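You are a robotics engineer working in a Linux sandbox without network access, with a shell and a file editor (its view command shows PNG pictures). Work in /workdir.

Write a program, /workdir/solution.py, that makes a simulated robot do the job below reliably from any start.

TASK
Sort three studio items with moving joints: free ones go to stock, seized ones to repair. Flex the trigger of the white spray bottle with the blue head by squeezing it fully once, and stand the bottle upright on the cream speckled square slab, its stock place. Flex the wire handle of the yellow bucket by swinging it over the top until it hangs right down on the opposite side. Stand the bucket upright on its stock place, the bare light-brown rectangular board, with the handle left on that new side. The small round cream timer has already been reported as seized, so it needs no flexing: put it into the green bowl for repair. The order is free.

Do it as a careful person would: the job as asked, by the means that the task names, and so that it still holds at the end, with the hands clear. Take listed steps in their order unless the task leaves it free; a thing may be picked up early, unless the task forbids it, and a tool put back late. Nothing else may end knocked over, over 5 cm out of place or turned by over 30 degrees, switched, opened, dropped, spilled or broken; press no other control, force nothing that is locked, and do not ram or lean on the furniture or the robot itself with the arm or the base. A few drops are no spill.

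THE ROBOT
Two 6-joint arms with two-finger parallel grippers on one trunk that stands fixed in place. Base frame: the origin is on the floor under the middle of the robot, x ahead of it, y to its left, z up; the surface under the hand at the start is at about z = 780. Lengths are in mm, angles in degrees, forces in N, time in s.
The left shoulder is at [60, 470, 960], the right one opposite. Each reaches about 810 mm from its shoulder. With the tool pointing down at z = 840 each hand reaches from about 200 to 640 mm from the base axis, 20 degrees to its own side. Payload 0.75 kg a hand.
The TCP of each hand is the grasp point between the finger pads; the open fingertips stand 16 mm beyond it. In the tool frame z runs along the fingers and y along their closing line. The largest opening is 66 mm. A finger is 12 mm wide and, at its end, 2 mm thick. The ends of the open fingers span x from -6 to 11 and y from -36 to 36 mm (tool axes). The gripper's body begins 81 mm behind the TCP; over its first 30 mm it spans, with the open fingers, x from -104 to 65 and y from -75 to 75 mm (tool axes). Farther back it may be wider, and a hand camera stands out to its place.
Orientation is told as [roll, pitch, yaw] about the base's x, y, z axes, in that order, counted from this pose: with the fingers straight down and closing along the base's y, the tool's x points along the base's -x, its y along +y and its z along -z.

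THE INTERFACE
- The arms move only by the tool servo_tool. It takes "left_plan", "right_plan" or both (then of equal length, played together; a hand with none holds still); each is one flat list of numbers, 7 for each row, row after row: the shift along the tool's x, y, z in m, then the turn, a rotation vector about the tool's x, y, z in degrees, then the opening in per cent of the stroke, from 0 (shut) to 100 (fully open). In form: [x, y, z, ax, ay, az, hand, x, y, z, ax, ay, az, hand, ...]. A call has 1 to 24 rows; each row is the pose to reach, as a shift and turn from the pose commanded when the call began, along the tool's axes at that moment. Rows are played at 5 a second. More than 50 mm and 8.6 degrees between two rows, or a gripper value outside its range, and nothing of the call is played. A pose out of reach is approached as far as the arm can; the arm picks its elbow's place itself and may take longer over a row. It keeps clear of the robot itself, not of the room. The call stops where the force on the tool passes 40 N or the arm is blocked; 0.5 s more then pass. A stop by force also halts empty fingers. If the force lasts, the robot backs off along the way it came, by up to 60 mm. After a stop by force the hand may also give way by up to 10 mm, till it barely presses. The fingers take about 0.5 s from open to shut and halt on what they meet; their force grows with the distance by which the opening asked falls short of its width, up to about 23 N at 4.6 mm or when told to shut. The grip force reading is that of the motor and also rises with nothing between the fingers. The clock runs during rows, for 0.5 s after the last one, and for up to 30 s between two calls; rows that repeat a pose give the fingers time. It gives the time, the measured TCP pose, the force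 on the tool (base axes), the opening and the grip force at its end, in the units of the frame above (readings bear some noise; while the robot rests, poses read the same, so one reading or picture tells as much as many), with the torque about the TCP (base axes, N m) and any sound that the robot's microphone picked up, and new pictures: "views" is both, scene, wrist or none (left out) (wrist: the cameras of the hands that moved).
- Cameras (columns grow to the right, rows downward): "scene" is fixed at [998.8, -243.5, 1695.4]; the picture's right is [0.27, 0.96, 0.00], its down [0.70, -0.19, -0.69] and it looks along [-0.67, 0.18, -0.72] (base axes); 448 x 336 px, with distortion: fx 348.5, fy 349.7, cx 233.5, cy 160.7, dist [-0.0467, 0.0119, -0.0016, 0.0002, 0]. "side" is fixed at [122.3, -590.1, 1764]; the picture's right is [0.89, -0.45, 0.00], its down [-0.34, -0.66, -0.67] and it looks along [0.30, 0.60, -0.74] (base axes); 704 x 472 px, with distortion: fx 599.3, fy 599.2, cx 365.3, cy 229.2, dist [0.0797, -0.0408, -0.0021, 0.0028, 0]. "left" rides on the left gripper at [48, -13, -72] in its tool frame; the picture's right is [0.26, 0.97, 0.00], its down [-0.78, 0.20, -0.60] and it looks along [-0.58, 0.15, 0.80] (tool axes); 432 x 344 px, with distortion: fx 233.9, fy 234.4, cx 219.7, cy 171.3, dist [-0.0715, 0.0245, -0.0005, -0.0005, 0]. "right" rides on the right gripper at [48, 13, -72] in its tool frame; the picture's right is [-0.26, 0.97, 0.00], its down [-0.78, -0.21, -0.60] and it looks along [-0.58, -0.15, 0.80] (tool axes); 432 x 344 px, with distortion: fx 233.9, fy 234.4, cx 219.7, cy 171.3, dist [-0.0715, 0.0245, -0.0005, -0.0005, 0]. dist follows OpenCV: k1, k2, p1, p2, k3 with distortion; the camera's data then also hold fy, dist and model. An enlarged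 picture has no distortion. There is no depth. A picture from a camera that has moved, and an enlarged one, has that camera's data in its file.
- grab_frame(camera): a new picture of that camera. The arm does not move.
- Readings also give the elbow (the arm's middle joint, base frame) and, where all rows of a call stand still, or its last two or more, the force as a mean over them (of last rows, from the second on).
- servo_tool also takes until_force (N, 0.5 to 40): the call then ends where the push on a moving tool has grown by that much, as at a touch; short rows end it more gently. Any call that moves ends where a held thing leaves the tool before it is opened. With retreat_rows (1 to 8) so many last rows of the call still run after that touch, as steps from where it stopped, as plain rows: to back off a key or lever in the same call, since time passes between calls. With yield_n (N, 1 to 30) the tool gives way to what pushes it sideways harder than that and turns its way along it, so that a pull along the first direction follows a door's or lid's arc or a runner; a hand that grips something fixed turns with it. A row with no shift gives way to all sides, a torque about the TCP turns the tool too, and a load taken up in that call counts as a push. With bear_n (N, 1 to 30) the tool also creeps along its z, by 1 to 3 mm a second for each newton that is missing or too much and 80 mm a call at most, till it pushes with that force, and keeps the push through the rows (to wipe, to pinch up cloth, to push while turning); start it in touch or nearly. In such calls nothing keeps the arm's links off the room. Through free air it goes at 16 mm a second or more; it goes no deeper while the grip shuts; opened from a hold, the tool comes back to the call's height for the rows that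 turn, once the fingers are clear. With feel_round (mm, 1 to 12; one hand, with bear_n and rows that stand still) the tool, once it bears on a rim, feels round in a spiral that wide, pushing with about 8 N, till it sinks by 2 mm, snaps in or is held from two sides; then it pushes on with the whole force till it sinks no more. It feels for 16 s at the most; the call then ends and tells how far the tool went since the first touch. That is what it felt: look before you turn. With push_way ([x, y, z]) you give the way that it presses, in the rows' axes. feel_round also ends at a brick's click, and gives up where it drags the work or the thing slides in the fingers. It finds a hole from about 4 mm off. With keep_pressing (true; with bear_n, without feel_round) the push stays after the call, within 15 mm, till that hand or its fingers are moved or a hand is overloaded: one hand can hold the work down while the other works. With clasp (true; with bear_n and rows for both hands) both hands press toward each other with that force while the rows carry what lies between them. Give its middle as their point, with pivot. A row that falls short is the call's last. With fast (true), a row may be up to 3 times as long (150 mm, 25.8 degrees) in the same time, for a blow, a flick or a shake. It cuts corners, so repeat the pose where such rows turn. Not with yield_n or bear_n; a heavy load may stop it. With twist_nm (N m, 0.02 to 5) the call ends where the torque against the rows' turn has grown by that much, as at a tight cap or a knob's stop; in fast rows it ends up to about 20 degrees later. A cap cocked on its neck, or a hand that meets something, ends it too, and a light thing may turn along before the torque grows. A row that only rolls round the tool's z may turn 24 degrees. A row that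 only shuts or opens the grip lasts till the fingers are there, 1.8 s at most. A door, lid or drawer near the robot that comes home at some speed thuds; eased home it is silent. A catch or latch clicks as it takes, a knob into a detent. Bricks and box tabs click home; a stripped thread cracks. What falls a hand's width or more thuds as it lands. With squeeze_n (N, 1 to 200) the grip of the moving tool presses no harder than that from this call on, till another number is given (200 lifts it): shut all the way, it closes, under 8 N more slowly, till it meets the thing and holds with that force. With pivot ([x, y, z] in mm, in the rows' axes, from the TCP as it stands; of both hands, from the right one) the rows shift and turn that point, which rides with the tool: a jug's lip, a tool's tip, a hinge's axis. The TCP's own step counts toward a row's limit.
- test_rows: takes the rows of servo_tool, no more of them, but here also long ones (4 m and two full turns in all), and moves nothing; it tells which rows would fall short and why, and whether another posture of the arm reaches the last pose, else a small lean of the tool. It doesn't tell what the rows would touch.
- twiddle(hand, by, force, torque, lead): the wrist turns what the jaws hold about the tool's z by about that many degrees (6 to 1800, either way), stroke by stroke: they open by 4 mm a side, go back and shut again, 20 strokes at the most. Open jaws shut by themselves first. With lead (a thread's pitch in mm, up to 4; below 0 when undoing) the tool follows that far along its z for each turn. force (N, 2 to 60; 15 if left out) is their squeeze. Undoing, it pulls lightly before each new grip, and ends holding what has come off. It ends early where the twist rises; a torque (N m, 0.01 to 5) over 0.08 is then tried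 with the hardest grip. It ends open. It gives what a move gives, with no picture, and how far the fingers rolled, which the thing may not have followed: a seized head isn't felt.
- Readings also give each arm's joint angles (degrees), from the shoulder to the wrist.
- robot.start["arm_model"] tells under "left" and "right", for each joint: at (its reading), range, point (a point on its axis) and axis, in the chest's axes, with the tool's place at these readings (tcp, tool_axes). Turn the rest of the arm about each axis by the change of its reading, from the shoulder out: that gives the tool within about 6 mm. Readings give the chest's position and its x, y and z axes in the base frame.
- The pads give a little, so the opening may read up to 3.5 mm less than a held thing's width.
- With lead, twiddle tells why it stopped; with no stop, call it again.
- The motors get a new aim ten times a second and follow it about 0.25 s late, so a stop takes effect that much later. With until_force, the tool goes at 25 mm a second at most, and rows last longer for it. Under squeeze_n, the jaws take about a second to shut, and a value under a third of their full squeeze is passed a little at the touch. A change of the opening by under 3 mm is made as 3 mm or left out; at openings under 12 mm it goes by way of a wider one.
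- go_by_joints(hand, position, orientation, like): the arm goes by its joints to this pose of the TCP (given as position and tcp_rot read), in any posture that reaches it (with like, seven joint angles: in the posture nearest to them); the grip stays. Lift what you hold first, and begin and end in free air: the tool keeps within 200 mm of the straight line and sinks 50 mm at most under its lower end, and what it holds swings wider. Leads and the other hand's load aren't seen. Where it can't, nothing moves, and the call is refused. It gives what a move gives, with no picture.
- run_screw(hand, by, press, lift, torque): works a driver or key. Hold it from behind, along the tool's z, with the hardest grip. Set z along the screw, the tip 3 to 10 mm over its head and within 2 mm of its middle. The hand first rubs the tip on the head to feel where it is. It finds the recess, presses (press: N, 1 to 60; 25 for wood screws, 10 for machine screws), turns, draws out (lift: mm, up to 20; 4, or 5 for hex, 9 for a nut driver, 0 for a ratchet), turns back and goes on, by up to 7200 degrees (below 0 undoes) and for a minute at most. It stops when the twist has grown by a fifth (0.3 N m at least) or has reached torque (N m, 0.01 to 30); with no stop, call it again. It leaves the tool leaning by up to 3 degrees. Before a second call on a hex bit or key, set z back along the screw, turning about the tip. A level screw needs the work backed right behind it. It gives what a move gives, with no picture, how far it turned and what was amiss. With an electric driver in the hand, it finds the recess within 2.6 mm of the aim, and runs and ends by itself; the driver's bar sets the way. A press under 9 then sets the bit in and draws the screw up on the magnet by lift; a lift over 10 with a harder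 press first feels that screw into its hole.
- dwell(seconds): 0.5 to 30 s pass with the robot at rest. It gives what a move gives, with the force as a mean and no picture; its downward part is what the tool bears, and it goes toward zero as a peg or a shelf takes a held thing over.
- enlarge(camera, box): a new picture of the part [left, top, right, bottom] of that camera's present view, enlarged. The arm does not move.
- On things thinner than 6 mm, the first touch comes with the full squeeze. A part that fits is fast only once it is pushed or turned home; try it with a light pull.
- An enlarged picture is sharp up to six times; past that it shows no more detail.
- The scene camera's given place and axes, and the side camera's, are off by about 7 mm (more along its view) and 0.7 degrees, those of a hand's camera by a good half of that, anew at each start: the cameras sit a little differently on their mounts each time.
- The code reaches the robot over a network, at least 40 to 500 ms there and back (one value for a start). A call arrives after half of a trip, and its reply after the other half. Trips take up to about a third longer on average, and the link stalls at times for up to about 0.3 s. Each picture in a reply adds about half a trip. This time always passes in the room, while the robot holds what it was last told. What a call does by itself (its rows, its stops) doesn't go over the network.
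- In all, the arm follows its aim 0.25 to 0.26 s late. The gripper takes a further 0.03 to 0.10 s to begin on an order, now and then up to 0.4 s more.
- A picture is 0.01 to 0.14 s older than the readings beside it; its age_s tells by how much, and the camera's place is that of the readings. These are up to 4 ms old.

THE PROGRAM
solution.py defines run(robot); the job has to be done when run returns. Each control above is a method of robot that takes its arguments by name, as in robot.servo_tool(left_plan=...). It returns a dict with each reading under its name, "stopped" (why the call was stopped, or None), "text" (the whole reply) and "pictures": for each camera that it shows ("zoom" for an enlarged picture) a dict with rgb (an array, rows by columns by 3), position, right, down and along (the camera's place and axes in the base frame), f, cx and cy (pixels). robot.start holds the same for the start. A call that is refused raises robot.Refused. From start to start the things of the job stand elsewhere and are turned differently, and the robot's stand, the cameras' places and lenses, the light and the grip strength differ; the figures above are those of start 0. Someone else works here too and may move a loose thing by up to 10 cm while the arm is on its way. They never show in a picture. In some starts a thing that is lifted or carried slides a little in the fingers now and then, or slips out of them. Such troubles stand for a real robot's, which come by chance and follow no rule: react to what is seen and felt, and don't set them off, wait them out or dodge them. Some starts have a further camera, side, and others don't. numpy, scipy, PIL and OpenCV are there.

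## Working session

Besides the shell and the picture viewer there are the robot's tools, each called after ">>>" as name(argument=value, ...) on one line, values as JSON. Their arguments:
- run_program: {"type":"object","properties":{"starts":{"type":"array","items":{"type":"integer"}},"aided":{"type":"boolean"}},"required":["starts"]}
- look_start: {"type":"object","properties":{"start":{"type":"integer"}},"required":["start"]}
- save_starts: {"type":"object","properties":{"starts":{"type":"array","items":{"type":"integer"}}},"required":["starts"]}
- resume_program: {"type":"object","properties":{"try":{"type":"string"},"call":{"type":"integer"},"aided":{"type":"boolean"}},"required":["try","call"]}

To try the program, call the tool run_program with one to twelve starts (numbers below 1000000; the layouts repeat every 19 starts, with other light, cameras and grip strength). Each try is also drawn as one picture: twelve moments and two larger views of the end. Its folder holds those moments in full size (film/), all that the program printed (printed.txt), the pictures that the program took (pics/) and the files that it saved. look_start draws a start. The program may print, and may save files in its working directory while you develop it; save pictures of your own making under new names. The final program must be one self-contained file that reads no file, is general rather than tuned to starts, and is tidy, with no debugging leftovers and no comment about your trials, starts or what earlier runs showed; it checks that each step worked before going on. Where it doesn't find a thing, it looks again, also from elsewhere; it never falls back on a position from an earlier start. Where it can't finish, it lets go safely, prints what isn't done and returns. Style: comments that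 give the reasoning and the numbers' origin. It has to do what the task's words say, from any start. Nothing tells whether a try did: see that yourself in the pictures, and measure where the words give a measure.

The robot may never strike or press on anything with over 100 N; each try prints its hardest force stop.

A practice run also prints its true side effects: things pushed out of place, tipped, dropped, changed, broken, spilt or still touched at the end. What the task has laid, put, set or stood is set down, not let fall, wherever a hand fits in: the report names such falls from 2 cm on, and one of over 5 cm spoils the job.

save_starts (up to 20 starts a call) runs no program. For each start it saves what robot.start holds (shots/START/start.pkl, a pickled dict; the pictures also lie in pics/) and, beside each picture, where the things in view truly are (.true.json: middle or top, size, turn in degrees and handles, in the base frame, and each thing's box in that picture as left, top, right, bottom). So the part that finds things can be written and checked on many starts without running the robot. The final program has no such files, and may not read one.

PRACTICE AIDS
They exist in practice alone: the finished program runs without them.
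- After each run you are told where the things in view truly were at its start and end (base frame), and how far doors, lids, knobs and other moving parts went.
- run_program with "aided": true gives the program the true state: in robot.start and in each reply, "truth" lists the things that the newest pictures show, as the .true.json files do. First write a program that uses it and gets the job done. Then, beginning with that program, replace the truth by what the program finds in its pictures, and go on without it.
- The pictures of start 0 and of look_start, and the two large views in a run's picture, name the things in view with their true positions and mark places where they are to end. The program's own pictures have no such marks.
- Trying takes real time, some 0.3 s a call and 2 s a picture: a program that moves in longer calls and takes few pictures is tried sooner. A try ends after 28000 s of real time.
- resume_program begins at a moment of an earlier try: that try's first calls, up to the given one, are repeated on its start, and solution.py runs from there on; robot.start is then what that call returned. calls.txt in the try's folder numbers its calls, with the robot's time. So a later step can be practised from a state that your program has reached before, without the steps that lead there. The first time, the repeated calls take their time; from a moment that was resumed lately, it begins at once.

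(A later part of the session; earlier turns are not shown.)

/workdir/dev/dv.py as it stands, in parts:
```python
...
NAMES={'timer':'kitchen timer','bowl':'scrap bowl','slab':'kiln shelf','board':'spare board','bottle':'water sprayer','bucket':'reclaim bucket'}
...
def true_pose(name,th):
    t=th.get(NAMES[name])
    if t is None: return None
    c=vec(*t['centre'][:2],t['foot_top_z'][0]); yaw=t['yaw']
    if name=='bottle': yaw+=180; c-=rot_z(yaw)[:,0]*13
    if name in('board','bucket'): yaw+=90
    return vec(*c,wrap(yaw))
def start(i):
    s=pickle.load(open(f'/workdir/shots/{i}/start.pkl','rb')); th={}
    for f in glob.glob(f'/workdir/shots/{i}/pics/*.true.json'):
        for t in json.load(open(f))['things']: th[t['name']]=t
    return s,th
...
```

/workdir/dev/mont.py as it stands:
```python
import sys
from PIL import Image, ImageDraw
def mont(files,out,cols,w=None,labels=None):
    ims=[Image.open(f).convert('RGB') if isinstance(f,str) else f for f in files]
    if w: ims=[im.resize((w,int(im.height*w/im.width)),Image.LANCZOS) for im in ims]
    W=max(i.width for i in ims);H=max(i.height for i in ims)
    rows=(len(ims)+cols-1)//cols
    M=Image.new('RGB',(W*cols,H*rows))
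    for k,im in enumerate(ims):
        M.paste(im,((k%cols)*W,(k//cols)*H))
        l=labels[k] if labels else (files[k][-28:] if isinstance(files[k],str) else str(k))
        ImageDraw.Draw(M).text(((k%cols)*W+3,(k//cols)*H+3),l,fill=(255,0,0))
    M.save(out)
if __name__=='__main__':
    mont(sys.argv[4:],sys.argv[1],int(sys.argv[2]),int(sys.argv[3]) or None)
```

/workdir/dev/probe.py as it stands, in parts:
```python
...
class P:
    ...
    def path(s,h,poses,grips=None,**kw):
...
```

```bash
cd /workdir; cat dev/parts/30_vision.py
```

```text
# ----------------------------------------------------------------------------------------
# Vision: outlines of the shapes are laid over a picture and moved until they lie on edges
# ----------------------------------------------------------------------------------------


def ramp(x, low, high):
    return np.clip((x - low) / (high - low), 0.0, 1.0)


def sample(image, uv, outside=0.0):
    """The image at pixel places of any array shape."""
    flat = np.asarray(uv, np.float32).reshape(-1, 2)
    count = len(flat)
    flat = np.resize(flat, (count // 1024 + 1, 1024, 2))  # remap wants a 2-D map
    got = cv2.remap(image, flat, None, cv2.INTER_LINEAR, borderValue=(outside,) * 4)
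    return got.reshape((-1,) + image.shape[2:])[:count].reshape(uv.shape[:-1] + image.shape[2:])


class View:
    """A picture without distortion, its camera, and how much each pixel is of each colour.
    Colours are logarithms of brightness, red/green and yellow/blue, counted from `tint`, the
    table's colour in that camera: this takes out exposure and colour cast."""

    def __init__(self, pic, tint=None):
        self.f = vec(pic["f"], pic.get("fy", pic["f"]))
        self.c = vec(pic["cx"], pic["cy"])
        self.pos = vec(*pic["position"])
        axes = np.stack([pic["right"], pic["down"], pic["along"]], 1)
        self.rot = Rotation.from_matrix(axes).as_matrix()
        rgb = np.asarray(pic["rgb"], np.float32)
        self.size = vec(rgb.shape[1], rgb.shape[0])
        if "dist" in pic:
            k = np.array([[self.f[0], 0, self.c[0]], [0, self.f[1], self.c[1]], [0, 0, 1]])
            rgb = cv2.undistort(rgb, k, vec(*pic["dist"]))
        self.rgb = cv2.GaussianBlur(rgb, (0, 0), 0.8)
        r, g, b = np.moveaxis(self.rgb, 2, 0)
        # Hue counts for more than brightness in an edge: shadows change brightness only.
        self.shade = np.dstack([(r + g + b) / 3, 3 * (r - g), r + g - 2 * b])
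        r, g, b = np.log(r + 4), np.log(g + 4), np.log(b + 4)
        self.logs = np.dstack([(r + g + b) / 3, r - g, (r + g) / 2 - b])
        self.tint = self.table_colour() if tint is None else tint
        self.maps = {}

    def table_colour(self):
        """The brighter half of what lies in the work area is mostly bare table."""
        grid = np.mgrid[280:700:10, -800:800:10, TABLE_Z:TABLE_Z + 1].reshape(3, -1).T
        seen = sample(self.logs, self.project(grid))
        seen = seen[seen[:, 0] > 4.0]
        return np.median(seen[seen[:, 0] >= np.median(seen[:, 0])], axis=0)

    def colour(self, name):
        """About 1 on things of that colour and 0 elsewhere; the numbers are the things'
        measured colours, with room for shade and gloss."""
        if name not in self.maps:
            light, red, yellow = np.moveaxis(self.logs - self.tint, 2, 0)

            def near(red0, yellow0, red_room, yellow_room):
                off = np.hypot((red - red0) / red_room, (yellow - yellow0) / yellow_room)
                return ramp(off, 1.5, 0.75)

            def pale():
                return near(0, 0, 0.12, 0.17) * ramp(light, -1.0, -0.7)

            self.maps[name] = {
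                "dark": lambda: ramp(light, -0.8, -1.05) * near(-0.06, -0.12, 0.17, 0.22),
                "yellow": lambda: ramp(yellow, 0.35, 0.7) * near(0.17, yellow, 0.25, 1),
                "green": lambda: ramp(red, -0.1, -0.2) * ramp(yellow - 0.7 * red, -0.04, 0.04),
                "blue": lambda: near(-0.3, -0.5, 0.11, 0.22) * ramp(light, -0.25, -0.55),
                "white": lambda: near(-0.06, -0.08, 0.2, 0.3) * ramp(light, -1.1, -0.8),
                # Shade deepens the table's own hue (yellow = 1.6 red); cream lies off that line.
                "cream": lambda: pale() * np.clip((yellow - 1.6 * red) / 0.035, -1, 2),
                "brown": lambda: pale() * np.clip(48 * red - 9 * yellow + 0.9 * light, -1, 4),
            }[name]().astype(np.float32)
        return self.maps[name]

    def pixels(self, local):
        """Pixel places of points given in the camera's frame."""
        return self.c + self.f * local[..., :2] / np.maximum(local[..., 2:], 5.0)

    def project(self, points):
        return self.pixels((points - self.pos) @ self.rot)

    def hidden(self, uv, name):
        """1 where a thing of this colour can't be judged: the picture ends, or the robot is in
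        the way, or, for the flat board, the bucket."""
        if name == "dark":
            return np.zeros(uv.shape[:-1])
        covered = sample(self.colour("dark"), uv, outside=1.0)
        if name == "brown":
            covered = np.maximum(covered, sample(self.colour("yellow"), uv))
        return covered


def outline(view, shape, rot, shift, count):
    """About `count` points on the shape's outline, for rot and shift from the shape's frame
    to the camera's: the points (shape's frame), their outward normals in the picture, and
    their colours. A part is covered by those listed before it and those of its own colour."""
    hulls = []
    for _, corners in shape.parts:
        uv = view.pixels(corners @ rot.T + shift)
        order = cv2.convexHull(uv.astype(np.float32), returnPoints=False)[:, 0]
        side = np.roll(uv[order], -1, 0) - uv[order]
        length = np.linalg.norm(side, axis=1) + 1e-9
        hulls.append((corners[order], uv[order], side[:, ::-1] * (1, -1) / length[:, None], length))
    # Small parts are sampled as closely as their size calls for; far-flung ones more thinly.
    spacing = [np.sqrt(h[3].sum()) for h in hulls]
    points, normals, names = [], [], []
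    for i, (corners, _, normal, length) in enumerate(hulls):
        name = shape.parts[i][0]
        n = int(count * spacing[i] / sum(spacing)) + 4
        ends = np.cumsum(length)
        at = (np.arange(n) + 0.5) * ends[-1] / n
        j = np.searchsorted(ends, at)
        left = ((ends[j] - at) / length[j])[:, None]
        found = corners[j] * left + corners[(j + 1) % len(corners)] * (1 - left)
        local = found @ rot.T + shift
        uv, keep = view.pixels(local), local[:, 2] > 20
        for k, (_, start, outward, _) in enumerate(hulls):
            if k < i or (k > i and shape.parts[k][0] == name):
                keep &= (uv @ outward.T - np.sum(start * outward, 1)).max(1) > 0.5
        points.append(found[keep])
        normals.append(normal[j][keep])
        names += [name] * int(keep.sum())
    return np.concatenate(points), np.concatenate(normals), np.array(names, str)


def sweep(view, shape, rot, shift, moves, grain):
    """For each of `moves` (camera's frame), how well colour changes across the outline."""
    name = shape.parts[0][0]
    core = view.pixels(shape.core @ rot.T + shift + moves[:, None])
    filled = ramp(sample(view.colour(name), core), 0.1, 0.6).sum(1)
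    filled /= np.sum(1 - view.hidden(core, name), 1) + 0.5
    score = np.zeros(len(moves))
    worth = np.flatnonzero(filled > 0.3)
    if not len(worth):
        return score
    points, normals, names = outline(view, shape, rot, shift, 50 * len(shape.parts) ** 0.5)
    local = points @ rot.T + shift + moves[worth, None]
    uv = view.pixels(local)
    across = normals * np.maximum(1.2, 0.9 * grain * view.f[0] / local[..., 2:])
    total, count = 0.0, 0
    for name in set(names) - {"plain"}:
        inside, outside = (uv[:, names == name] + k * across[:, names == name] for k in (-1, 1))
        step = np.clip(sample(view.colour(name), inside) - sample(view.colour(name), outside), -0.3, 1)
        hidden = view.hidden(inside, name)
        total = total + np.sum(step * (1 - hidden) + 0.2 * hidden, 1)
        count += inside.shape[1]
    score[worth] = total / max(count, 1) * np.minimum(filled[worth] / 0.75, 1)
    return score


def edges_near(view, uv, normals, names, reach, margin):
    """Along each normal: the places of edges (pixels from the outline) and how likely each
    is the one sought, by its sharpness and by the colours `margin` pixels to either side."""
    at = np.arange(-reach, reach + 0.1, 0.5)
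    line = uv[:, None] + at[None, :, None] * normals[:, None]
    along = normals[:, None, ::-1] * (1, -1)
    shade = sum(sample(view.shade, line + k * along) for k in (-1.2, 0, 1.2)) / 3
    slope = np.linalg.norm(shade[:, 2:] - shade[:, :-2], axis=-1)
    before, peak, after = slope[:, :-2], slope[:, 1:-1], slope[:, 2:]
    is_peak = (peak >= before) & (peak > after)
    place = at[2:-2] + is_peak * 0.25 * (before - after) / np.minimum(before + after - 2 * peak, -1e-6)
    weight = is_peak * peak**2 / (peak**2 + 9.0)
    for name in set(names):
        rows = names == name
        inside, outside = (line[rows, 2:-2] + k * margin * normals[rows, None] for k in (-1, 1))
        if name == "plain":
            weight[rows] *= 0.5 * peak[rows] / (peak[rows] + 4.0)
        else:
            step = sample(view.colour(name), inside) - sample(view.colour(name), outside)
            weight[rows] *= np.clip(step, 0, 1)
        # An edge against something that may be in front could be that thing's own edge.
        weight[rows] *= (1 - view.hidden(inside, name)) * (1 - 0.7 * view.hidden(outside, name))
    return place, weight


def fit(view, shape, placed, start, mean, cov, grain):
    """Gauss-Newton fit of the outline to edges, from coarse to fine. placed(x) gives rot and
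    shift into the camera's frame; mean and cov are what is known of x beforehand.
    Returns x, its covariance, and the share of the visible coloured outline that fits."""
    x, prior = np.array(start, float), np.linalg.inv(cov)
    rot, shift = placed(x)
    pixel = view.f[0] / max((shape.core.mean(0) @ rot.T + shift)[2], 40.0)  # per mm
    fine = max(0.8, 0.12 * shape.grain * pixel)
    margin = max(2.0, 0.3 * shape.grain * pixel)
    for blur in np.r_[np.geomspace(max(0.8 * grain * pixel, 2 * fine), fine, 7), fine, fine]:
        rot, shift = placed(x)
        points, normals, names = outline(view, shape, rot, shift, 150 * len(shape.parts) ** 0.5)
        if len(points) < 10:
            return x, cov, 0.0
        uv = view.pixels(points @ rot.T + shift)
        place, weight = edges_near(view, uv, normals, names, 3 * blur + 1.5, margin)
        weight = weight * np.exp(-place**2 / (2 * blur**2))
        found = weight.sum(1)
        offset = (weight * place).sum(1) / (found + 1e-9)
        # Neighbouring points err together, so about four of them count as one measurement.
        trust = found / (found + 0.2) / (4 * blur**2)
        jac = np.empty((len(points), len(x)))
        for i, dx in enumerate(0.05 * np.eye(len(x))):
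            rot, shift = placed(x + dx)
            jac[:, i] = np.sum((view.pixels(points @ rot.T + shift) - uv) * normals, 1) / 0.05
        info = jac.T @ (trust[:, None] * jac) + prior
        x = x + np.linalg.solve(info, 1.3 * jac.T @ (trust * offset) + 1.3 * prior @ (mean - x))
    coloured = names != "plain"
    clear = 1 - view.hidden(uv - margin * normals, shape.parts[0][0])[coloured]
    good = np.minimum(found / 0.35, 1)[coloured]
    # The fewer points are in sight, the less they prove.
    return x, np.linalg.inv(info), float(good.sum() / (0.75 * clear.sum() + 0.25 * len(clear) + 1))


def standing(view):
    """placed() for x = (x, y, z, yaw) of a thing that stands upright."""
    return lambda x: (view.rot.T @ rot_z(x[3]), view.rot.T @ (x[:3] - view.pos))


def search(view, shape, low, high, z, keep=3):
    """The best places (score, [x, y, z, yaw]) for a shape within a rectangle of the table."""
    grain = shape.grain
    turns = np.arange(0, shape.period, 20 if shape.period == 360 else 7.5) if shape.period else [0]
    tile = np.mgrid[-100:100:grain, -100:100:grain, 0:1].reshape(3, -1).T
    found = []
    for x, y in itertools.product(*(np.arange(a + 100, b + 100, 200) for a, b in zip(low, high))):
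        for yaw in turns:
            score = sweep(view, shape, *standing(view)(vec(x, y, z, yaw)), tile @ view.rot, grain)
            best = int(np.argmax(score))
            found.append((score[best], vec(*(tile[best] + (x, y, z)), yaw)))
    chosen = []
    for score, pose in sorted(found, key=lambda item: -item[0]):
        if len(chosen) < keep and all(norm(pose[:2] - p[:2]) > 40 for _, p in chosen):
            chosen.append((score, pose))
    return chosen
```

```bash
cd /workdir; cat dev/parts/40_track.py; cat dev/dv.py; cat dev/probe.py; cat solution.py
```

```text
class Eye:
    """A hand camera. Its place on the gripper is a few millimetres off the one it reports,
    so it is measured once against the fingertips."""

    def __init__(self, pic, pos, rot, gap):
        view = View(pic)
        self.tint = view.tint
        self.told = (rot.T @ (view.pos - pos), rot.T @ view.rot)
        fingers = finger_shape(gap)

        def placed(x):
            mount = turn(x[3:]) @ self.told[1]
            return mount.T, -mount.T @ (self.told[0] + x[:3])

        moves = np.mgrid[-10:11, -10:11, -8:9:2].reshape(3, -1).T.astype(float)
        score = sweep(view, fingers, *placed(np.zeros(6)), -moves @ self.told[1], 1.5)
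        x, _, self.support = fit(view, fingers, placed, np.r_[moves[np.argmax(score)], 0, 0, 0],
                                 np.zeros(6), np.diag([3, 3, 3, 0.3, 0.3, 0.3]) ** 2, 1.5)
        self.pos, self.rot = self.told[0] + x[:3], turn(x[3:]) @ self.told[1]

    def view(self, pic):
        """The picture with the camera's true place on the tool, and the tool's read pose."""
        view = View(pic, self.tint)
        rot = view.rot @ self.told[1].T
        view.tcp = view.pos - rot @ self.told[0]
        view.pos, view.rot = view.tcp + rot @ self.pos, rot @ self.rot
        return view


class Track:
    """Where a standing thing is as one hand has to reckon it. The hand truly lies up to
    25 mm and 6 degrees from its readings, but that error changes slowly. So the state is
    the thing's place in the frame of the readings (x, y, z, yaw) and the turn that takes
    the read tool axes to the true ones; each picture refines both."""

    def __init__(self, shape, pose):
        self.shape = shape
        self.x = np.r_[pose, 0.0, 0.0, 0.0]
        self.cov = np.diag([20, 20, 12, 2.5, 2.5, 2.5, 2.5]) ** 2
        self.last = None

    @property
    def pos(self):
        return self.x[:3]

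    @property
    def yaw(self):
        return self.x[3]

    def to_hand(self, point, rot):
        """The pose to read for the tool to be truly at `point` of the thing, with axes
        `rot` in the thing's frame."""
        frame = rot_z(self.yaw)
        return self.pos + frame @ point, turn(-self.x[4:]) @ frame @ rot

    @staticmethod
    def seen_by(view):
        def placed(x):
            true = turn(x[4:])
            rot = true @ view.rot
            return rot.T @ rot_z(x[3]), rot.T @ (x[:3] - view.tcp - true @ (view.pos - view.tcp))
        return placed

    def update(self, view, reach):
        """Looks for the thing within `reach` mm of where it was. Returns how far it was from
        there, or None if it isn't seen."""
        placed = self.seen_by(view)
        cov = self.cov.copy()
        if self.last is not None:
            # The error of the readings drifts with the way the hand has gone since.
            way = norm(view.tcp - self.last.tcp) + 3 * norm(rotvec_of(view.rot @ self.last.rot.T))
            cov += np.diag([0.7 + 0.04 * way] * 3 + [0.2] + [0.3 + 0.006 * way] * 3) ** 2
        grain = max(0.6 * self.shape.grain, reach / 20)
        side = np.arange(-reach, reach + 1, grain)
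        moves = np.array(np.meshgrid(side, side, side[abs(side) <= 30])).reshape(3, -1).T
        score = sweep(view, self.shape, *placed(self.x), moves @ turn(self.x[4:]) @ view.rot, grain)
        move = moves[np.argmax(score - 0.0007 * np.linalg.norm(moves * (1, 1, 3), axis=1))]
        if norm(move) > 10:  # farther than drift explains: let the picture alone tell the place
            cov += np.diag([norm(move)] * 2 + [5, 0.2 * norm(move), 0, 0, 0]) ** 2
        x, cov, self.support = fit(view, self.shape, placed, self.x + np.r_[move, 0, 0, 0, 0],
                                   self.x, cov, grain)
        if self.support < 0.5:
            return None
        off = norm(x[:3] - self.pos)
        self.x, self.cov, self.last = x, cov, view
        return off


from core import *
import json,pickle,glob,time
from PIL import Image
from mont import mont
np.set_printoptions(precision=1,suppress=True,linewidth=170)
NAMES={'timer':'kitchen timer','bowl':'scrap bowl','slab':'kiln shelf','board':'spare board','bottle':'water sprayer','bucket':'reclaim bucket'}
SHAPES={'timer':TIMER,'bowl':BOWL,'slab':SLAB,'board':BOARD,'bottle':BOTTLE,'bucket':BUCKET}
def true_pose(name,th):
    t=th.get(NAMES[name])
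    if t is None: return None
    c=vec(*t['centre'][:2],t['foot_top_z'][0]); yaw=t['yaw']
    if name=='bottle': yaw+=180; c-=rot_z(yaw)[:,0]*13
    if name in('board','bucket'): yaw+=90
    return vec(*c,wrap(yaw))
def start(i):
    s=pickle.load(open(f'/workdir/shots/{i}/start.pkl','rb')); th={}
    for f in glob.glob(f'/workdir/shots/{i}/pics/*.true.json'):
        for t in json.load(open(f))['things']: th[t['name']]=t
    return s,th
def loadpic(path):
    p=json.load(open(path.replace('.png','.json'))); p['rgb']=np.array(Image.open(path).convert('RGB')); return p
def overlay(view,items,scale=2,crop=None):
    im=cv2.resize(view.rgb.clip(0,255).astype(np.uint8),None,fx=scale,fy=scale,interpolation=cv2.INTER_CUBIC); allp=[]
    for shape,(rot,shift) in items:
        pts,n,names=outline(view,shape,rot,shift,120*len(shape.parts)**.5); uv=view.pixels(pts@rot.T+shift); allp.append(uv)
        for u in uv:
            if np.abs(u).max()<3000: cv2.circle(im,tuple(int(round(scale*(v+.5)-.5)) for v in u),1,(255,0,0),-1)
    im=Image.fromarray(im)
    if crop:
        uv=np.concatenate(allp); c=(uv.min(0)+uv.max(0))/2*scale; h=max(np.ptp(uv,axis=0).max()*scale*.7,40); im=im.crop(tuple(int(v) for v in(c[0]-h,c[1]-h,c[0]+h,c[1]+h))).resize((crop,crop))
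    return im
import numpy as np, pickle, time
from kin import *
np.set_printoptions(precision=1,suppress=True,linewidth=160)
class P:
    def __init__(s,robot):
        s.r=robot; s.o=dict(robot.start); s.log=[]; s.grip={'left':100,'right':100}
        s.cmd={h:s.pose(h) for h in SH}
        s.th={t['name']:t for t in robot.start.get('truth',[])}
    def take(s,o,tag=''):
        for k,v in o.items():
            if k!='pictures': s.o[k]=v
        for t in o.get('truth',[]) or []: s.th[t['name']]=t
        s.log.append((tag,o)); return o
    def pose(s,h): return np.array(s.o[h+'_position']),rot_of(s.o[h+'_tcp_rot'])
    def q(s,h): return six(s.o[h+'_joint angles'])
    def joints(s,h,p,R,like=None):
        p=np.array(p,float)
        sol=ik(h,p,R)
        if not sol: print('no ik',p); return
        ref=s.q(h) if like is None else like
        q=min(sol,key=lambda q:np.abs(q-ref).sum())
        t=s.o['time']
        o=s.take(s.r.go_by_joints(hand=h,position=list(map(float,p)),orientation=list(map(float,rpy_of(R))),like=seven(q)),'joints')
        s.cmd[h]=(p,R); s.rep(h,'joints',t,o); print('   wanted q',q)
    def rep(s,h,tag,t,o):
        p,R=s.pose(h); cp,cR=s.cmd[h]
        print(tag,h,'dt %.1f'%(s.o['time']-t),'p',p,'err',p-cp,rv(R@cR.T),'q',s.q(h),'F',s.o[h+'_wrist_force'],'gap',s.o[h+'_finger_gap'],s.o[h+'_finger_force'],o['stopped'] or '')
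    def path(s,h,poses,grips=None,**kw):
        t=s.o['time']
        for i in range(0,len(poses),24):
            cp,cR=s.cmd[h]; rows=[]
            for k,(p,R) in enumerate(poses[i:i+24]):
                if grips is not None: s.grip[h]=grips[i+k]
                rows+=list(cR.T@(p-cp)/1000)+list(rv(cR.T@R))+[s.grip[h]]
            kw.setdefault('views','none')
            o=s.take(s.r.servo_tool(**{h+'_plan':[float(v) for v in rows]},**kw),'servo')
            s.cmd[h]=(p,R)
            if o['stopped']:
                s.rep(h,'STOP',t,o); s.cmd[h]=s.pose(h); return o
        s.rep(h,'line',t,o); return o
    def line(s,h,p,R=None,step=25,astep=6,grip=None,hold=1,**kw):
        cp,cR=s.cmd[h]; R=cR if R is None else R; p=np.array(p,float)
        w=rv(cR.T@R); n=int(max(1,np.ceil(np.linalg.norm(p-cp)/step),np.ceil(np.linalg.norm(w)/astep)))
        poses=[(cp+(p-cp)*k/n,cR@vr(w*k/n)) for k in range(1,n+1)]+[(p,R)]*hold
        grips=None if grip is None else [s.grip[h]+(grip-s.grip[h])*min(1,(k+1)/n) for k in range(len(poses))]
        return s.path(h,poses,grips,**kw)
    def look(s,cam,tag=''):
        o=s.take(s.r.grab_frame(camera=cam),'look '+cam+' '+tag); o['state']={k:v for k,v in s.o.items() if k!='pictures'}; return o['pictures'][cam]
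    def zoom(s,cam,X,r,tag=''):
        p=s.r.start['pictures'][cam]
        pp=dict(p)
        if cam in SH:
            for tg,o in s.log[::-1]:
                if cam in o.get('pictures',{}): pp=o['pictures'][cam]; break
        d=np.array(X,float)-pp['position']; z=d@pp['along']
        u,v=pp['cx']+pp['f']*(d@pp['right'])/z, pp['cy']+pp['f']*(d@pp['down'])/z; hh=r*pp['f']/z
        H,W=p['rgb'].shape[:2]
        box=[int(np.clip(u-hh,0,W-10)),int(np.clip(v-hh,0,H-10)),int(np.clip(u+hh,10,W)),int(np.clip(v+hh,10,H))]
        o=s.take(s.r.enlarge(camera=cam,box=box),'zoom '+cam+' '+tag); o['state']={k:v for k,v in s.o.items() if k!='pictures'}; return o['pictures']['zoom']
    def save(s): pickle.dump(s.log,open('log.pkl','wb'))
import sys; sys.path.insert(0,'/workdir/dev')
from probe import *
import io,contextlib
def run(robot):
    s=P(robot); rec=[]; rs=np.random.RandomState(1)
    def mv(h,p,R,pic=False,hold=1):
        o=s.line(h,p,R,hold=hold,views='wrist' if pic else 'none'); rec.append((h,np.array(p,float),R,s.q(h),s.pose(h),s.o['time'],o if pic else None,np.array(s.o[h+'_wrist_force'])))
    with open('full.txt','w') as f, contextlib.redirect_stdout(f):
      try:
        th=dict(s.th); c=np.array(th['water sprayer']['centre'])+[0,-13,0]
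        h='left'
        s.line(h,[400,250,1080],aim(-20,70))
        p0=np.array([c[0]-130,c[1]+20,990]); R0=aim(-8,25)
        s.joints(h,p0,R0)
        for d in ([0,0,0],[0,5,0],[0,10,0],[0,15,0],[0,25,0],[0,20,0],[0,15,0],[0,10,0],[0,0,0],[0,-15,0],[0,-15,-10],[0,-15,-20],[0,-15,-10],[0,-15,0],[0,-15,10],[0,-15,20],[0,0,0],[15,0,0],[30,0,0],[15,0,0],[0,0,0]):
            mv(h,p0+d,R0,True)
        for k in range(30):
            mv(h,p0+[-20,0,30]+rs.uniform(-25,25,3),vr(rs.uniform(-5,5,3))@R0)
        for k in range(4): mv(h,*s.cmd[h],hold=0)
        s.line(h,p0+[-40,60,120]); s.joints(h,[300,470,1160],aim(0,90))
        for h,sg in (('left',1),('right',-1)):
            p=np.array([300,470*sg,1160.]); R=aim(0,90)
            for k in range(45):
                while True:
                    if k%3==0: pn=np.array([rs.uniform(220,620),sg*rs.uniform(250,650),rs.uniform(950,1200) if sg>0 else rs.uniform(1160,1300)]); Rn=aim(np.degrees(np.arctan2(pn[1]-470*sg,pn[0]-60))+rs.uniform(-20,20),rs.uniform(55,95))
                    else: pn=p+rs.uniform(-15,15,3); Rn=vr(rs.uniform(-3,3,3))@R
                    q=[q for q in ik(h,pn,Rn) if q[4]>20 and abs(q[3])<80 and q[2]>35]
                    if q: break
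                p,R=pn,Rn; mv(h,p,R)
      finally: pickle.dump((rec,robot.start),open('rec.pkl','wb'))
```

View /workdir/start0/pics/000_side.png

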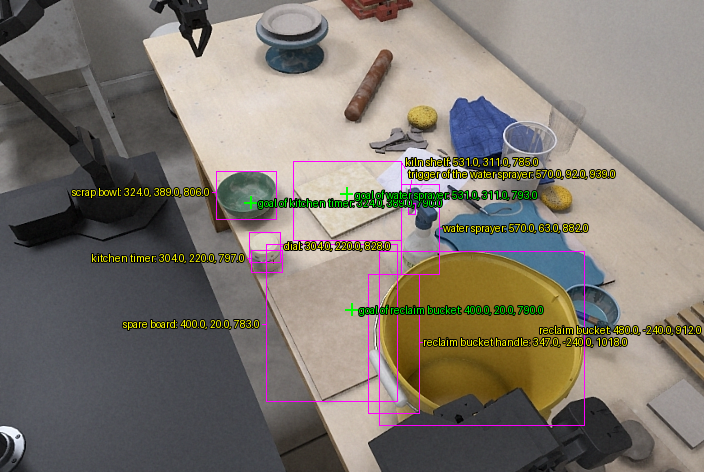

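```bash
cd /workdir; cat dev/sysid.py; cat dev/t_play.py; cat dev/t_search.py; cat dev/kin.py; python3 - <<'E'
import sys; sys.path.insert(0,'dev')
from dv import *
for i in range(19):
    s,th=start(i)
    print(i,{n:(None if true_pose(n,th) is None else tuple(int(round(v)) for v in true_pose(n,th)[[0,1,3]])) for n in NAMES}, list(s['pictures']))
s,th=start(0)
for k,t in th.items(): print(t)
E
```

```text
from dv import *
np.set_printoptions(precision=2,suppress=True,linewidth=200)
for run in ('005_start0','005_start24'):
    rec,st=pickle.load(open(f'../runs/{run}/rec.pkl','rb')); rows={'left':[],'right':[]}; last={}
    for i,(h,p,R,q,(pm,Rm),t,o,F) in enumerate(rec):
        qc=min(inverse(h,p,R),key=lambda a:np.abs(a-q).sum())
        if h in last: rows[h].append((qc,q,q-last[h][1],qc-last[h][0]))
        if run=='005_start0' and i<21: print(i,'cmd',p-rec[0][1],'err',pm-p,'qc-q',qc-q,'t %.1f'%t)
        last[h]=(qc,q)
    for h in rows:
        qc,q,dq,dc=map(np.array,zip(*rows[h])); e=qc-q
        # gravity levers
        lev=[]
        for a in q:
            p,R,el,wr=forward(h,a); r=lambda x:np.hypot(*(x-SHOULDER[h])[:2]); com=wr+R[:,2]*100; d=rot_z(heading(wr-SHOULDER[h]))[:,0]; r=lambda x:(x-SHOULDER[h])@d
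            lev.append((r(el),r(com),r(com)-r(el)))
        lev=np.array(lev)/1000
        for j in range(6):
            m=np.abs(dq[:,j])>.35
            A=np.c_[np.sign(dq[m,j]),np.ones(m.sum())]
            if j==1: A=np.c_[A[:,:1],lev[m,1],np.sign(dq[m,j])*lev[m,1],A[:,1]]
            if j==2: A=np.c_[A[:,:1],lev[m,2],np.sign(dq[m,j])*lev[m,2],A[:,1]]
            c=np.linalg.lstsq(A,e[m,j],rcond=None)[0]; print(run,h,j,c,'res %.2f'%np.std(A@c-e[m,j]),m.sum())
from dv import *
def rot_of(rpy): return Rotation.from_euler('xyz',rpy,degrees=True).as_matrix()@TOOL_DOWN
ims=[]
for run in ('005_start0','005_start24'):
    rec,st=pickle.load(open(f'../runs/{run}/rec.pkl','rb')); th={t['name']:t for t in st['truth']}
    eye=Eye(st['pictures']['left'],vec(*st['left_position']),rot_of(st['left_tcp_rot']),66); print(eye.pos-eye.told[0],eye.support)
    T=true_pose('bottle',th); tr=Track(BOTTLE,T)
    for i,(h,p,R,q,(pm,Rm),t,o,F) in enumerate(rec[:21]):
        v=eye.view(o['pictures']['left']); t0=time.time(); off=tr.update(v,50 if i==0 else 15)
        head=tr.pos+[0,0,180]-T[:3]-[0,0,180]
        print(i,pm-rec[0][1],'obj',tr.x[:4]-T,'E',tr.x[4:],'sd',np.sqrt(np.diag(tr.cov)),'%.2f %.2fs'%(tr.support,time.time()-t0))
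        if i in(0,18): ims.append(overlay(v,[(BOTTLE,Track.seen_by(v)(tr.x))],3,450))
mont(ims,'m.png',4)
from dv import *
import sys
names=sys.argv[1].split(','); starts=[int(a) for a in sys.argv[2:]] or range(19)
bad=[];lab=[]
for name in names:
  shape=SHAPES[name]; good=[]; wrong=[]; t0=time.time()
  for i in starts:
    s,th=start(i); T=true_pose(name,th)
    for cam in('scene','side'):
        if cam not in s['pictures']: continue
        v=View(s['pictures'][cam]); res=[]
        for sc,p in search(v,shape,(180,-700),(780,700),TABLE_Z):
            x,cov,sup=fit(v,shape,standing(v),p,p,np.diag([30,30,4,15.])**2,shape.grain)
            res.append((sc,sup,x))
        hit=[r for r in res if norm(r[2][:2]-T[:2])<40]; miss=[r for r in res if norm(r[2][:2]-T[:2])>=40]
        h=max(hit,key=lambda r:r[1]) if hit else (0,0,T*0); m=max(miss,key=lambda r:r[1]) if miss else (0,0,T)
        dy=(h[2][3]-T[3]+shape.period/2)%shape.period-shape.period/2 if shape.period else 0
        good.append((h[0],h[1],norm(h[2][:2]-T[:2]) if hit else 0,abs(dy) if hit else 0)); wrong.append(m[:2])
        if h[1]<m[1]+.1 or h[1]<.45 or abs(dy)>10:
            print('  ',name,i,cam,'hit %.2f %.2f dyaw %.0f'%(h[0],h[1],dy),'miss %.2f %.2f'%m[:2],m[2])
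            bad.append(overlay(v,[(shape,standing(v)(h[2] if hit else T))],3,220)); bad.append(overlay(v,[(shape,standing(v)(m[2]))],3,220)); lab+=[f'{name} {i} {cam}','miss']
  np.set_printoptions(precision=2); print(name,'good',*np.percentile(good,[0,10,50,100],axis=0).T,'wrong',*np.percentile(wrong,[50,90,100],axis=0).T,'t %.1f'%((time.time()-t0)/len(good)))
if bad: mont(bad[:40],'m.png',8,labels=lab)
import numpy as np
from scipy.spatial.transform import Rotation as Rot
DOWN=np.diag([-1.,1.,-1.])
def rx(a): return Rot.from_euler('x',a,degrees=True).as_matrix()
def ry(a): return Rot.from_euler('y',a,degrees=True).as_matrix()
def rz(a): return Rot.from_euler('z',a,degrees=True).as_matrix()
def rot_of(rpy): return Rot.from_euler('xyz',rpy,degrees=True).as_matrix()@DOWN
def rpy_of(R): return Rot.from_matrix(R@DOWN).as_euler('xyz',degrees=True)
def rv(R): return Rot.from_matrix(R).as_rotvec(degrees=True)
def vr(v): return Rot.from_rotvec(v,degrees=True).as_matrix()
def aim(az,dip,roll=0.):
    "tool pointing along azimuth az, dip below the horizontal; roll about tool z"
    return rz(az)@ry(dip-90)@DOWN@rz(roll)
SH={'left':np.array([60.,470,960]),'right':np.array([60.,-470,960])}
SG={'left':-1,'right':1}
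L1,L2,L3,A0=305.94,300.,199.8,11.31
LIM=np.array([[-175,175],[-104,70],[2,178],[-175,175],[-105,126],[-175,175.]])
def fk(hand,q):
    "q: six angles"
    s=SG[hand]
    Z=rz(s*q[0])
    el=SH[hand]+Z@ry(q[1]+A0)@[0,0,L1]
    F=Z@ry(q[1]+q[2])
    wr=el+F@[0,0,L2]
    R=F@rz(s*q[3])@ry(q[4])@rz(s*q[5])
    return wr+R[:,2]*L3,R,el,wr
def ik(hand,p,R):
    s=SG[hand]
    w=p-R[:,2]*L3-SH[hand]
    d=np.linalg.norm(w)
    if d>=L1+L2: return []
    az=np.degrees(np.arctan2(w[1],w[0])); r=np.hypot(w[0],w[1])
    b=np.degrees(np.arccos(np.clip((d*d-L1*L1-L2*L2)/(2*L1*L2),-1,1)))
    a=np.degrees(np.arctan2(r,w[2]))-np.degrees(np.arctan2(L2*np.sin(np.radians(b)),L1+L2*np.cos(np.radians(b))))
    q2=a-A0; q3=b+A0
    M=(rz(az)@ry(q2+q3)).T@R
    out=[]
    for sg in (1,-1):
        q5=sg*np.degrees(np.arccos(np.clip(M[2,2],-1,1)))
        q4=np.degrees(np.arctan2(sg*M[1,2],sg*M[0,2])); q6=np.degrees(np.arctan2(sg*M[2,1],-sg*M[2,0]))
        q=np.array([s*az,q2,q3,s*q4,q5,s*q6])
        if np.all(q>=LIM[:,0]) and np.all(q<=LIM[:,1]): out.append(q)
    return out
def six(j): return np.array([j[0],j[1],j[3],j[4],j[5],j[6]],float)
def seven(q): return [float(v) for v in (q[0],q[1],0,q[2],q[3],q[4],q[5])]
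if __name__=='__main__':
    import pickle
    np.set_printoptions(precision=2,suppress=True)
    for i in (0,5):
        s=pickle.load(open(f'/workdir/shots/{i}/start.pkl','rb'))
        for h in SH:
            q=six(s['arm_model'][h]['at']); p,R,el,wr=fk(h,q)
            print(p-s[h+'_position'],rpy_of(R)-s[h+'_tcp_rot'],el-s[h+'_elbow'],ik(h,p,R)[0]-q)
0 {'timer': (304, 220, 9), 'bowl': (324, 389, 92), 'slab': (531, 311, -85), 'board': (400, 20, 0), 'bottle': (570, 50, 90), 'bucket': (480, -240, 0)} ['scene', 'right', 'left', 'side']
1 {'timer': (324, 93, -142), 'bowl': (335, 275, -120), 'slab': (540, 174, -171), 'board': (400, -130, 0), 'bottle': (570, -100, 90), 'bucket': (480, -390, 0)} ['scene', 'right', 'left', 'side']
2 {'timer': (314, 222, -2), 'bowl': (294, 439, 96), 'slab': (491, 291, 70), 'board': (350, 20, 0), 'bottle': (520, 50, 90), 'bucket': (430, -240, 0)} ['scene', 'right', 'left', 'side']
3 {'timer': (402, 219, 73), 'bowl': (354, 460, 117), 'slab': (553, 335, -97), 'board': (400, 20, 0), 'bottle': (570, 50, 90), 'bucket': (480, -240, 0)} ['scene', 'right', 'left', 'side']
4 {'timer': (393, 163, -102), 'bowl': (353, 393, -71), 'slab': (545, 250, -4), 'board': (400, -30, 0), 'bottle': (570, 0, 90), 'bucket': (480, -290, 0)} ['scene', 'right', 'left', 'side']
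5 {'timer': (313, 160, 102), 'bowl': (373, 400, 15), 'slab': (510, 220, -90), 'board': (400, -30, 0), 'bottle': (570, 0, 90), 'bucket': (480, -290, 0)} ['scene', 'right', 'left', 'side']
6 {'timer': (320, 220, 49), 'bowl': (294, 367, 178), 'slab': (490, 301, 104), 'board': (350, 20, 0), 'bottle': (522, 61, 93), 'bucket': (430, -240, 0)} ['scene', 'right', 'left', 'side']
7 {'timer': (390, 110, -169), 'bowl': (387, 283, 55), 'slab': (605, 189, 8), 'board': (450, -80, 0), 'bottle': (624, -83, 90), 'bucket': (530, -340, 0)} ['scene', 'right', 'left', 'side']
8 {'timer': (363, 283, 42), 'bowl': (445, 443, 1), 'slab': (510, 270, -90), 'board': (400, 20, 0), 'bottle': (570, 50, 90), 'bucket': (480, -240, 0)} ['scene', 'right', 'left', 'side']
9 {'timer': (273, 227, 109), 'bowl': (302, 491, 40), 'slab': (494, 289, 87), 'board': (350, 20, 0), 'bottle': (520, 50, 90), 'bucket': (430, -240, 0)} ['scene', 'right', 'left', 'side']
10 {'timer': (373, 285, 162), 'bowl': (339, 500, -101), 'slab': (527, 269, 94), 'board': (350, 20, 0), 'bottle': (520, 50, 90), 'bucket': (430, -240, 0)} ['scene', 'right', 'left', 'side']
11 {'timer': (267, 285, -44), 'bowl': (271, 427, 3), 'slab': (479, 397, 160), 'board': (350, 70, 0), 'bottle': (520, 100, 90), 'bucket': (430, -190, 0)} ['scene', 'right', 'left', 'side']
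12 {'timer': (272, 221, 138), 'bowl': (300, 360, -90), 'slab': (499, 316, 175), 'board': (350, 20, 0), 'bottle': (526, 29, 83), 'bucket': (430, -240, 0)} ['scene', 'right', 'left', 'side']
13 {'timer': (307, 208, 171), 'bowl': (287, 426, 15), 'slab': (534, 284, -174), 'board': (350, 20, 0), 'bottle': (520, 50, 90), 'bucket': (430, -240, 0)} ['scene', 'right', 'left', 'side']
14 {'timer': (300, 164, -68), 'bowl': (350, 310, -90), 'slab': (554, 264, 83), 'board': (400, -30, 0), 'bottle': (570, 0, 90), 'bucket': (480, -290, 0)} ['scene', 'right', 'left', 'side']
15 {'timer': (298, 233, -168), 'bowl': (326, 359, -179), 'slab': (545, 307, 91), 'board': (400, 20, 0), 'bottle': (570, 50, 90), 'bucket': (480, -240, 0)} ['scene', 'right', 'left', 'side']
16 {'timer': (368, 312, -6), 'bowl': (432, 467, 168), 'slab': (510, 270, -90), 'board': (400, 20, 0), 'bottle': (570, 50, 90), 'bucket': (480, -240, 0)} ['scene', 'right', 'left', 'side']
17 {'timer': (303, 239, 11), 'bowl': (282, 376, 154), 'slab': (511, 278, -1), 'board': (350, 20, 0), 'bottle': (520, 50, 90), 'bucket': (430, -240, 0)} ['scene', 'right', 'left', 'side']
18 {'timer': (330, 155, 57), 'bowl': (399, 344, 9), 'slab': (491, 144, 175), 'board': (400, -130, 0), 'bottle': (570, -100, 90), 'bucket': (480, -390, 0)} ['scene', 'right', 'left', 'side']
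{'name': 'kitchen timer', 'centre': [304.0, 220.0, 797.0], 'size': [62.0, 62.0, 34.0], 'yaw': 9.0, 'tilt': 0, 'foot_top_z': [780.0, 814.0], 'box': [48, -5, 67, 24]}
{'name': 'scrap bowl', 'centre': [324.0, 389.0, 806.0], 'size': [130.0, 127.0, 51.0], 'yaw': 92.0, 'tilt': 0, 'foot_top_z': [780.0, 831.0], 'box': [104, -7, 193, 86]}
{'name': 'reclaim bucket handle', 'centre': [347.0, -240.0, 1018.0], 'handles': [[334.0, -240.0, 1017.0]], 'moves': 'turns', 'axis': [0.0, -1.0, 0.0], 'pivot': [480.0, -240.0, 1025.0], 'now': 93.0, 'shut_open': [93.0, -93.0]}
{'name': 'trigger of the water sprayer', 'centre': [570.0, 92.0, 939.0], 'handles': [[570.0, 100.0, 928.0]], 'moves': 'turns', 'axis': [-1.0, 0.0, 0.0], 'pivot': [570.0, 88.0, 966.0], 'now': -0.0, 'shut_open': [0.0, 22.0]}
{'name': 'water sprayer', 'centre': [570.0, 63.0, 882.0], 'size': [94.0, 68.0, 204.0], 'yaw': -90.0, 'tilt': 0, 'foot_top_z': [780.0, 984.0]}
{'name': 'kiln shelf', 'centre': [531.0, 311.0, 785.0], 'size': [180.0, 180.0, 10.0], 'yaw': -85.0, 'tilt': 0, 'foot_top_z': [780.0, 790.0], 'box': [53, 89, 156, 176]}
{'name': 'reclaim bucket', 'centre': [480.0, -240.0, 912.0], 'size': [280.0, 276.0, 265.0], 'yaw': -90.0, 'tilt': 0, 'foot_top_z': [780.0, 1045.0]}
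{'name': 'spare board', 'centre': [400.0, 20.0, 783.0], 'size': [280.0, 240.0, 7.0], 'yaw': -90.0, 'tilt': 0, 'foot_top_z': [780.0, 787.0], 'box': [-2, -2, 35, 117]}
{'name': 'dial', 'centre': [304.0, 220.0, 828.0], 'moves': 'turns', 'axis': [0.0, 0.0, -1.0], 'pivot': [304.0, 220.0, 819.0], 'now': 0.0, 'shut_open': [0.0, 355.0], 'box': [-1, -4, 56, 26]}
```

```bash
cd /workdir/dev; python3 sysid.py | tail -46; ls ../runs/005_start0; head -30 ../runs/005_start0/calls.txt
```

```text
0 cmd [0. 0. 0.] err [ 0.8  1.9 -3.7] qc-q [ 0.13 -0.38  0.04 -0.4  -0.35  0.01] t 6.6
1 cmd [0. 5. 0.] err [-0.9 -0.4 -9.8] qc-q [-0.19 -1.11  0.11 -0.32 -0.4  -0.05] t 7.9
2 cmd [ 0. 10.  0.] err [ -1.3  -1.  -16.3] qc-q [-0.32 -1.82  0.15 -0.44 -0.54  0.07] t 9.2
3 cmd [ 0. 15.  0.] err [ -0.8  -0.7 -22.1] qc-q [-0.25 -2.53  0.18 -0.46 -0.48  0.2 ] t 10.3
4 cmd [ 0. 25.  0.] err [ -1.   -0.7 -21.7] qc-q [-0.24 -2.44  0.   -0.31 -0.37 -0.09] t 11.6
5 cmd [ 0. 20.  0.] err [ -0.2   2.8 -19.1] qc-q [ 0.11 -1.74 -0.6  -0.09 -0.02 -0.19] t 12.8
6 cmd [ 0. 15.  0.] err [ -0.5   1.9 -12.5] qc-q [ 0.15 -0.93 -0.52 -0.26  0.12 -0.1 ] t 14.1
7 cmd [ 0. 10.  0.] err [-1.6  2.5 -7.9] qc-q [-0.02 -0.42 -0.65 -0.24  0.06 -0.13] t 15.3
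8 cmd [0. 0. 0.] err [-1.4  2.2 -8.1] qc-q [ 0.03 -0.48 -0.56 -0.2   0.05 -0.19] t 16.5
9 cmd [  0. -15.   0.] err [-0.7  2.5 -7.9] qc-q [ 0.06 -0.38 -0.65 -0.15  0.08 -0.15] t 17.8
10 cmd [  0. -15. -10.] err [-0.4  0.6 -4.9] qc-q [-0.04 -0.49  0.04 -0.53 -0.18  0.02] t 19.0
11 cmd [  0. -15. -20.] err [-0.2  1.4 -3.6] qc-q [-0.04 -0.35  0.06 -0.4  -0.4  -0.01] t 20.2
12 cmd [  0. -15. -10.] err [ -1.5   2.3 -16.7] qc-q [-0.04 -1.29 -0.56 -0.23 -0.08  0.02] t 21.4
13 cmd [  0. -15.   0.] err [ -2.    2.  -26.9] qc-q [-0.04 -2.18 -0.95 -0.15  0.18 -0.15] t 22.7
14 cmd [  0. -15.  10.] err [ -1.4  -0.4 -28.6] qc-q [-0.04 -2.53 -0.6  -0.29  0.48  0.17] t 23.9
15 cmd [  0. -15.  20.] err [ -0.9  -0.5 -28.3] qc-q [-0.04 -2.53 -0.62 -0.33  0.43  0.18] t 25.1
16 cmd [0. 0. 0.] err [  0.   -2.6 -22.6] qc-q [-0.07 -2.68  0.54 -0.8  -0.05  0.71] t 26.3
17 cmd [15.  0.  0.] err [ -2.3   0.6 -17.2] qc-q [-0.12 -1.38 -0.41 -0.62 -0.06  0.27] t 27.5
18 cmd [30.  0.  0.] err [-2.   2.4 -8.8] qc-q [-0.01 -0.4  -0.61 -0.39 -0.01  0.01] t 28.7
19 cmd [15.  0.  0.] err [  0.4  -1.  -16.3] qc-q [ 0.08 -1.68  0.19 -0.62  0.34  0.37] t 29.9
20 cmd [0. 0. 0.] err [  1.6  -0.5 -22.7] qc-q [ 0.23 -2.48  0.24 -0.6   0.45  0.61] t 31.1
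005_start0 left 0 [0.13 0.02] res 0.15 73
005_start0 left 1 [ 0.04 -3.51  2.14  0.33] res 0.30 67
005_start0 left 2 [-0.07  2.45  1.65 -1.05] res 0.26 84
005_start0 left 3 [ 0.14 -0.24] res 0.31 86
005_start0 left 4 [ 0.28 -0.04] res 0.23 79
005_start0 left 5 [0.19 0.11] res 0.28 94
005_start0 right 0 [0.1  0.08] res 0.25 40
005_start0 right 1 [ 0.11 -4.24  1.99  0.75] res 0.24 36
005_start0 right 2 [-0.58 -7.14  3.04  2.34] res 0.39 42
005_start0 right 3 [ 0.08 -0.07] res 0.36 40
005_start0 right 4 [ 0.2  -0.23] res 0.27 40
005_start0 right 5 [0.16 0.08] res 0.29 36
005_start24 left 0 [ 0.14 -0.02] res 0.17 71
005_start24 left 1 [ 0.06 -3.43  2.14  0.28] res 0.33 66
005_start24 left 2 [ 0.41 -3.39 -0.01  0.77] res 0.27 82
005_start24 left 3 [ 0.18 -0.14] res 0.31 84
005_start24 left 4 [0.2  0.03] res 0.23 80
005_start24 left 5 [0.21 0.04] res 0.32 89
005_start24 right 0 [0.06 0.07] res 0.30 40
005_start24 right 1 [-0.02 -3.65  2.6   0.54] res 0.22 37
005_start24 right 2 [ 0.08  1.81  1.13 -0.28] res 0.39 43
005_start24 right 3 [ 0.1  -0.05] res 0.36 38
005_start24 right 4 [ 0.25 -0.23] res 0.26 37
005_start24 right 5 [0.12 0.12] res 0.25 38
calls.txt
film
film.png
full.txt
pics
printed.txt
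rec.pkl
solution.py
1 3.0 s servo_tool
2 5.5 s go_by_joints
3 6.6 s servo_tool
4 7.9 s servo_tool
5 9.2 s servo_tool
6 10.3 s servo_tool
7 11.6 s servo_tool
8 12.8 s servo_tool
9 14.1 s servo_tool
10 15.3 s servo_tool
11 16.5 s servo_tool
12 17.8 s servo_tool
13 19.0 s servo_tool
14 20.2 s servo_tool
15 21.4 s servo_tool
16 22.7 s servo_tool
17 23.9 s servo_tool
18 25.1 s servo_tool
19 26.3 s servo_tool
20 27.5 s servo_tool
21 28.7 s servo_tool
22 29.9 s servo_tool
23 31.1 s servo_tool
24 32.5 s servo_tool
25 33.8 s servo_tool
26 35.1 s servo_tool
27 36.6 s servo_tool
28 38.1 s servo_tool
29 39.6 s servo_tool
30 41.1 s servo_tool
```

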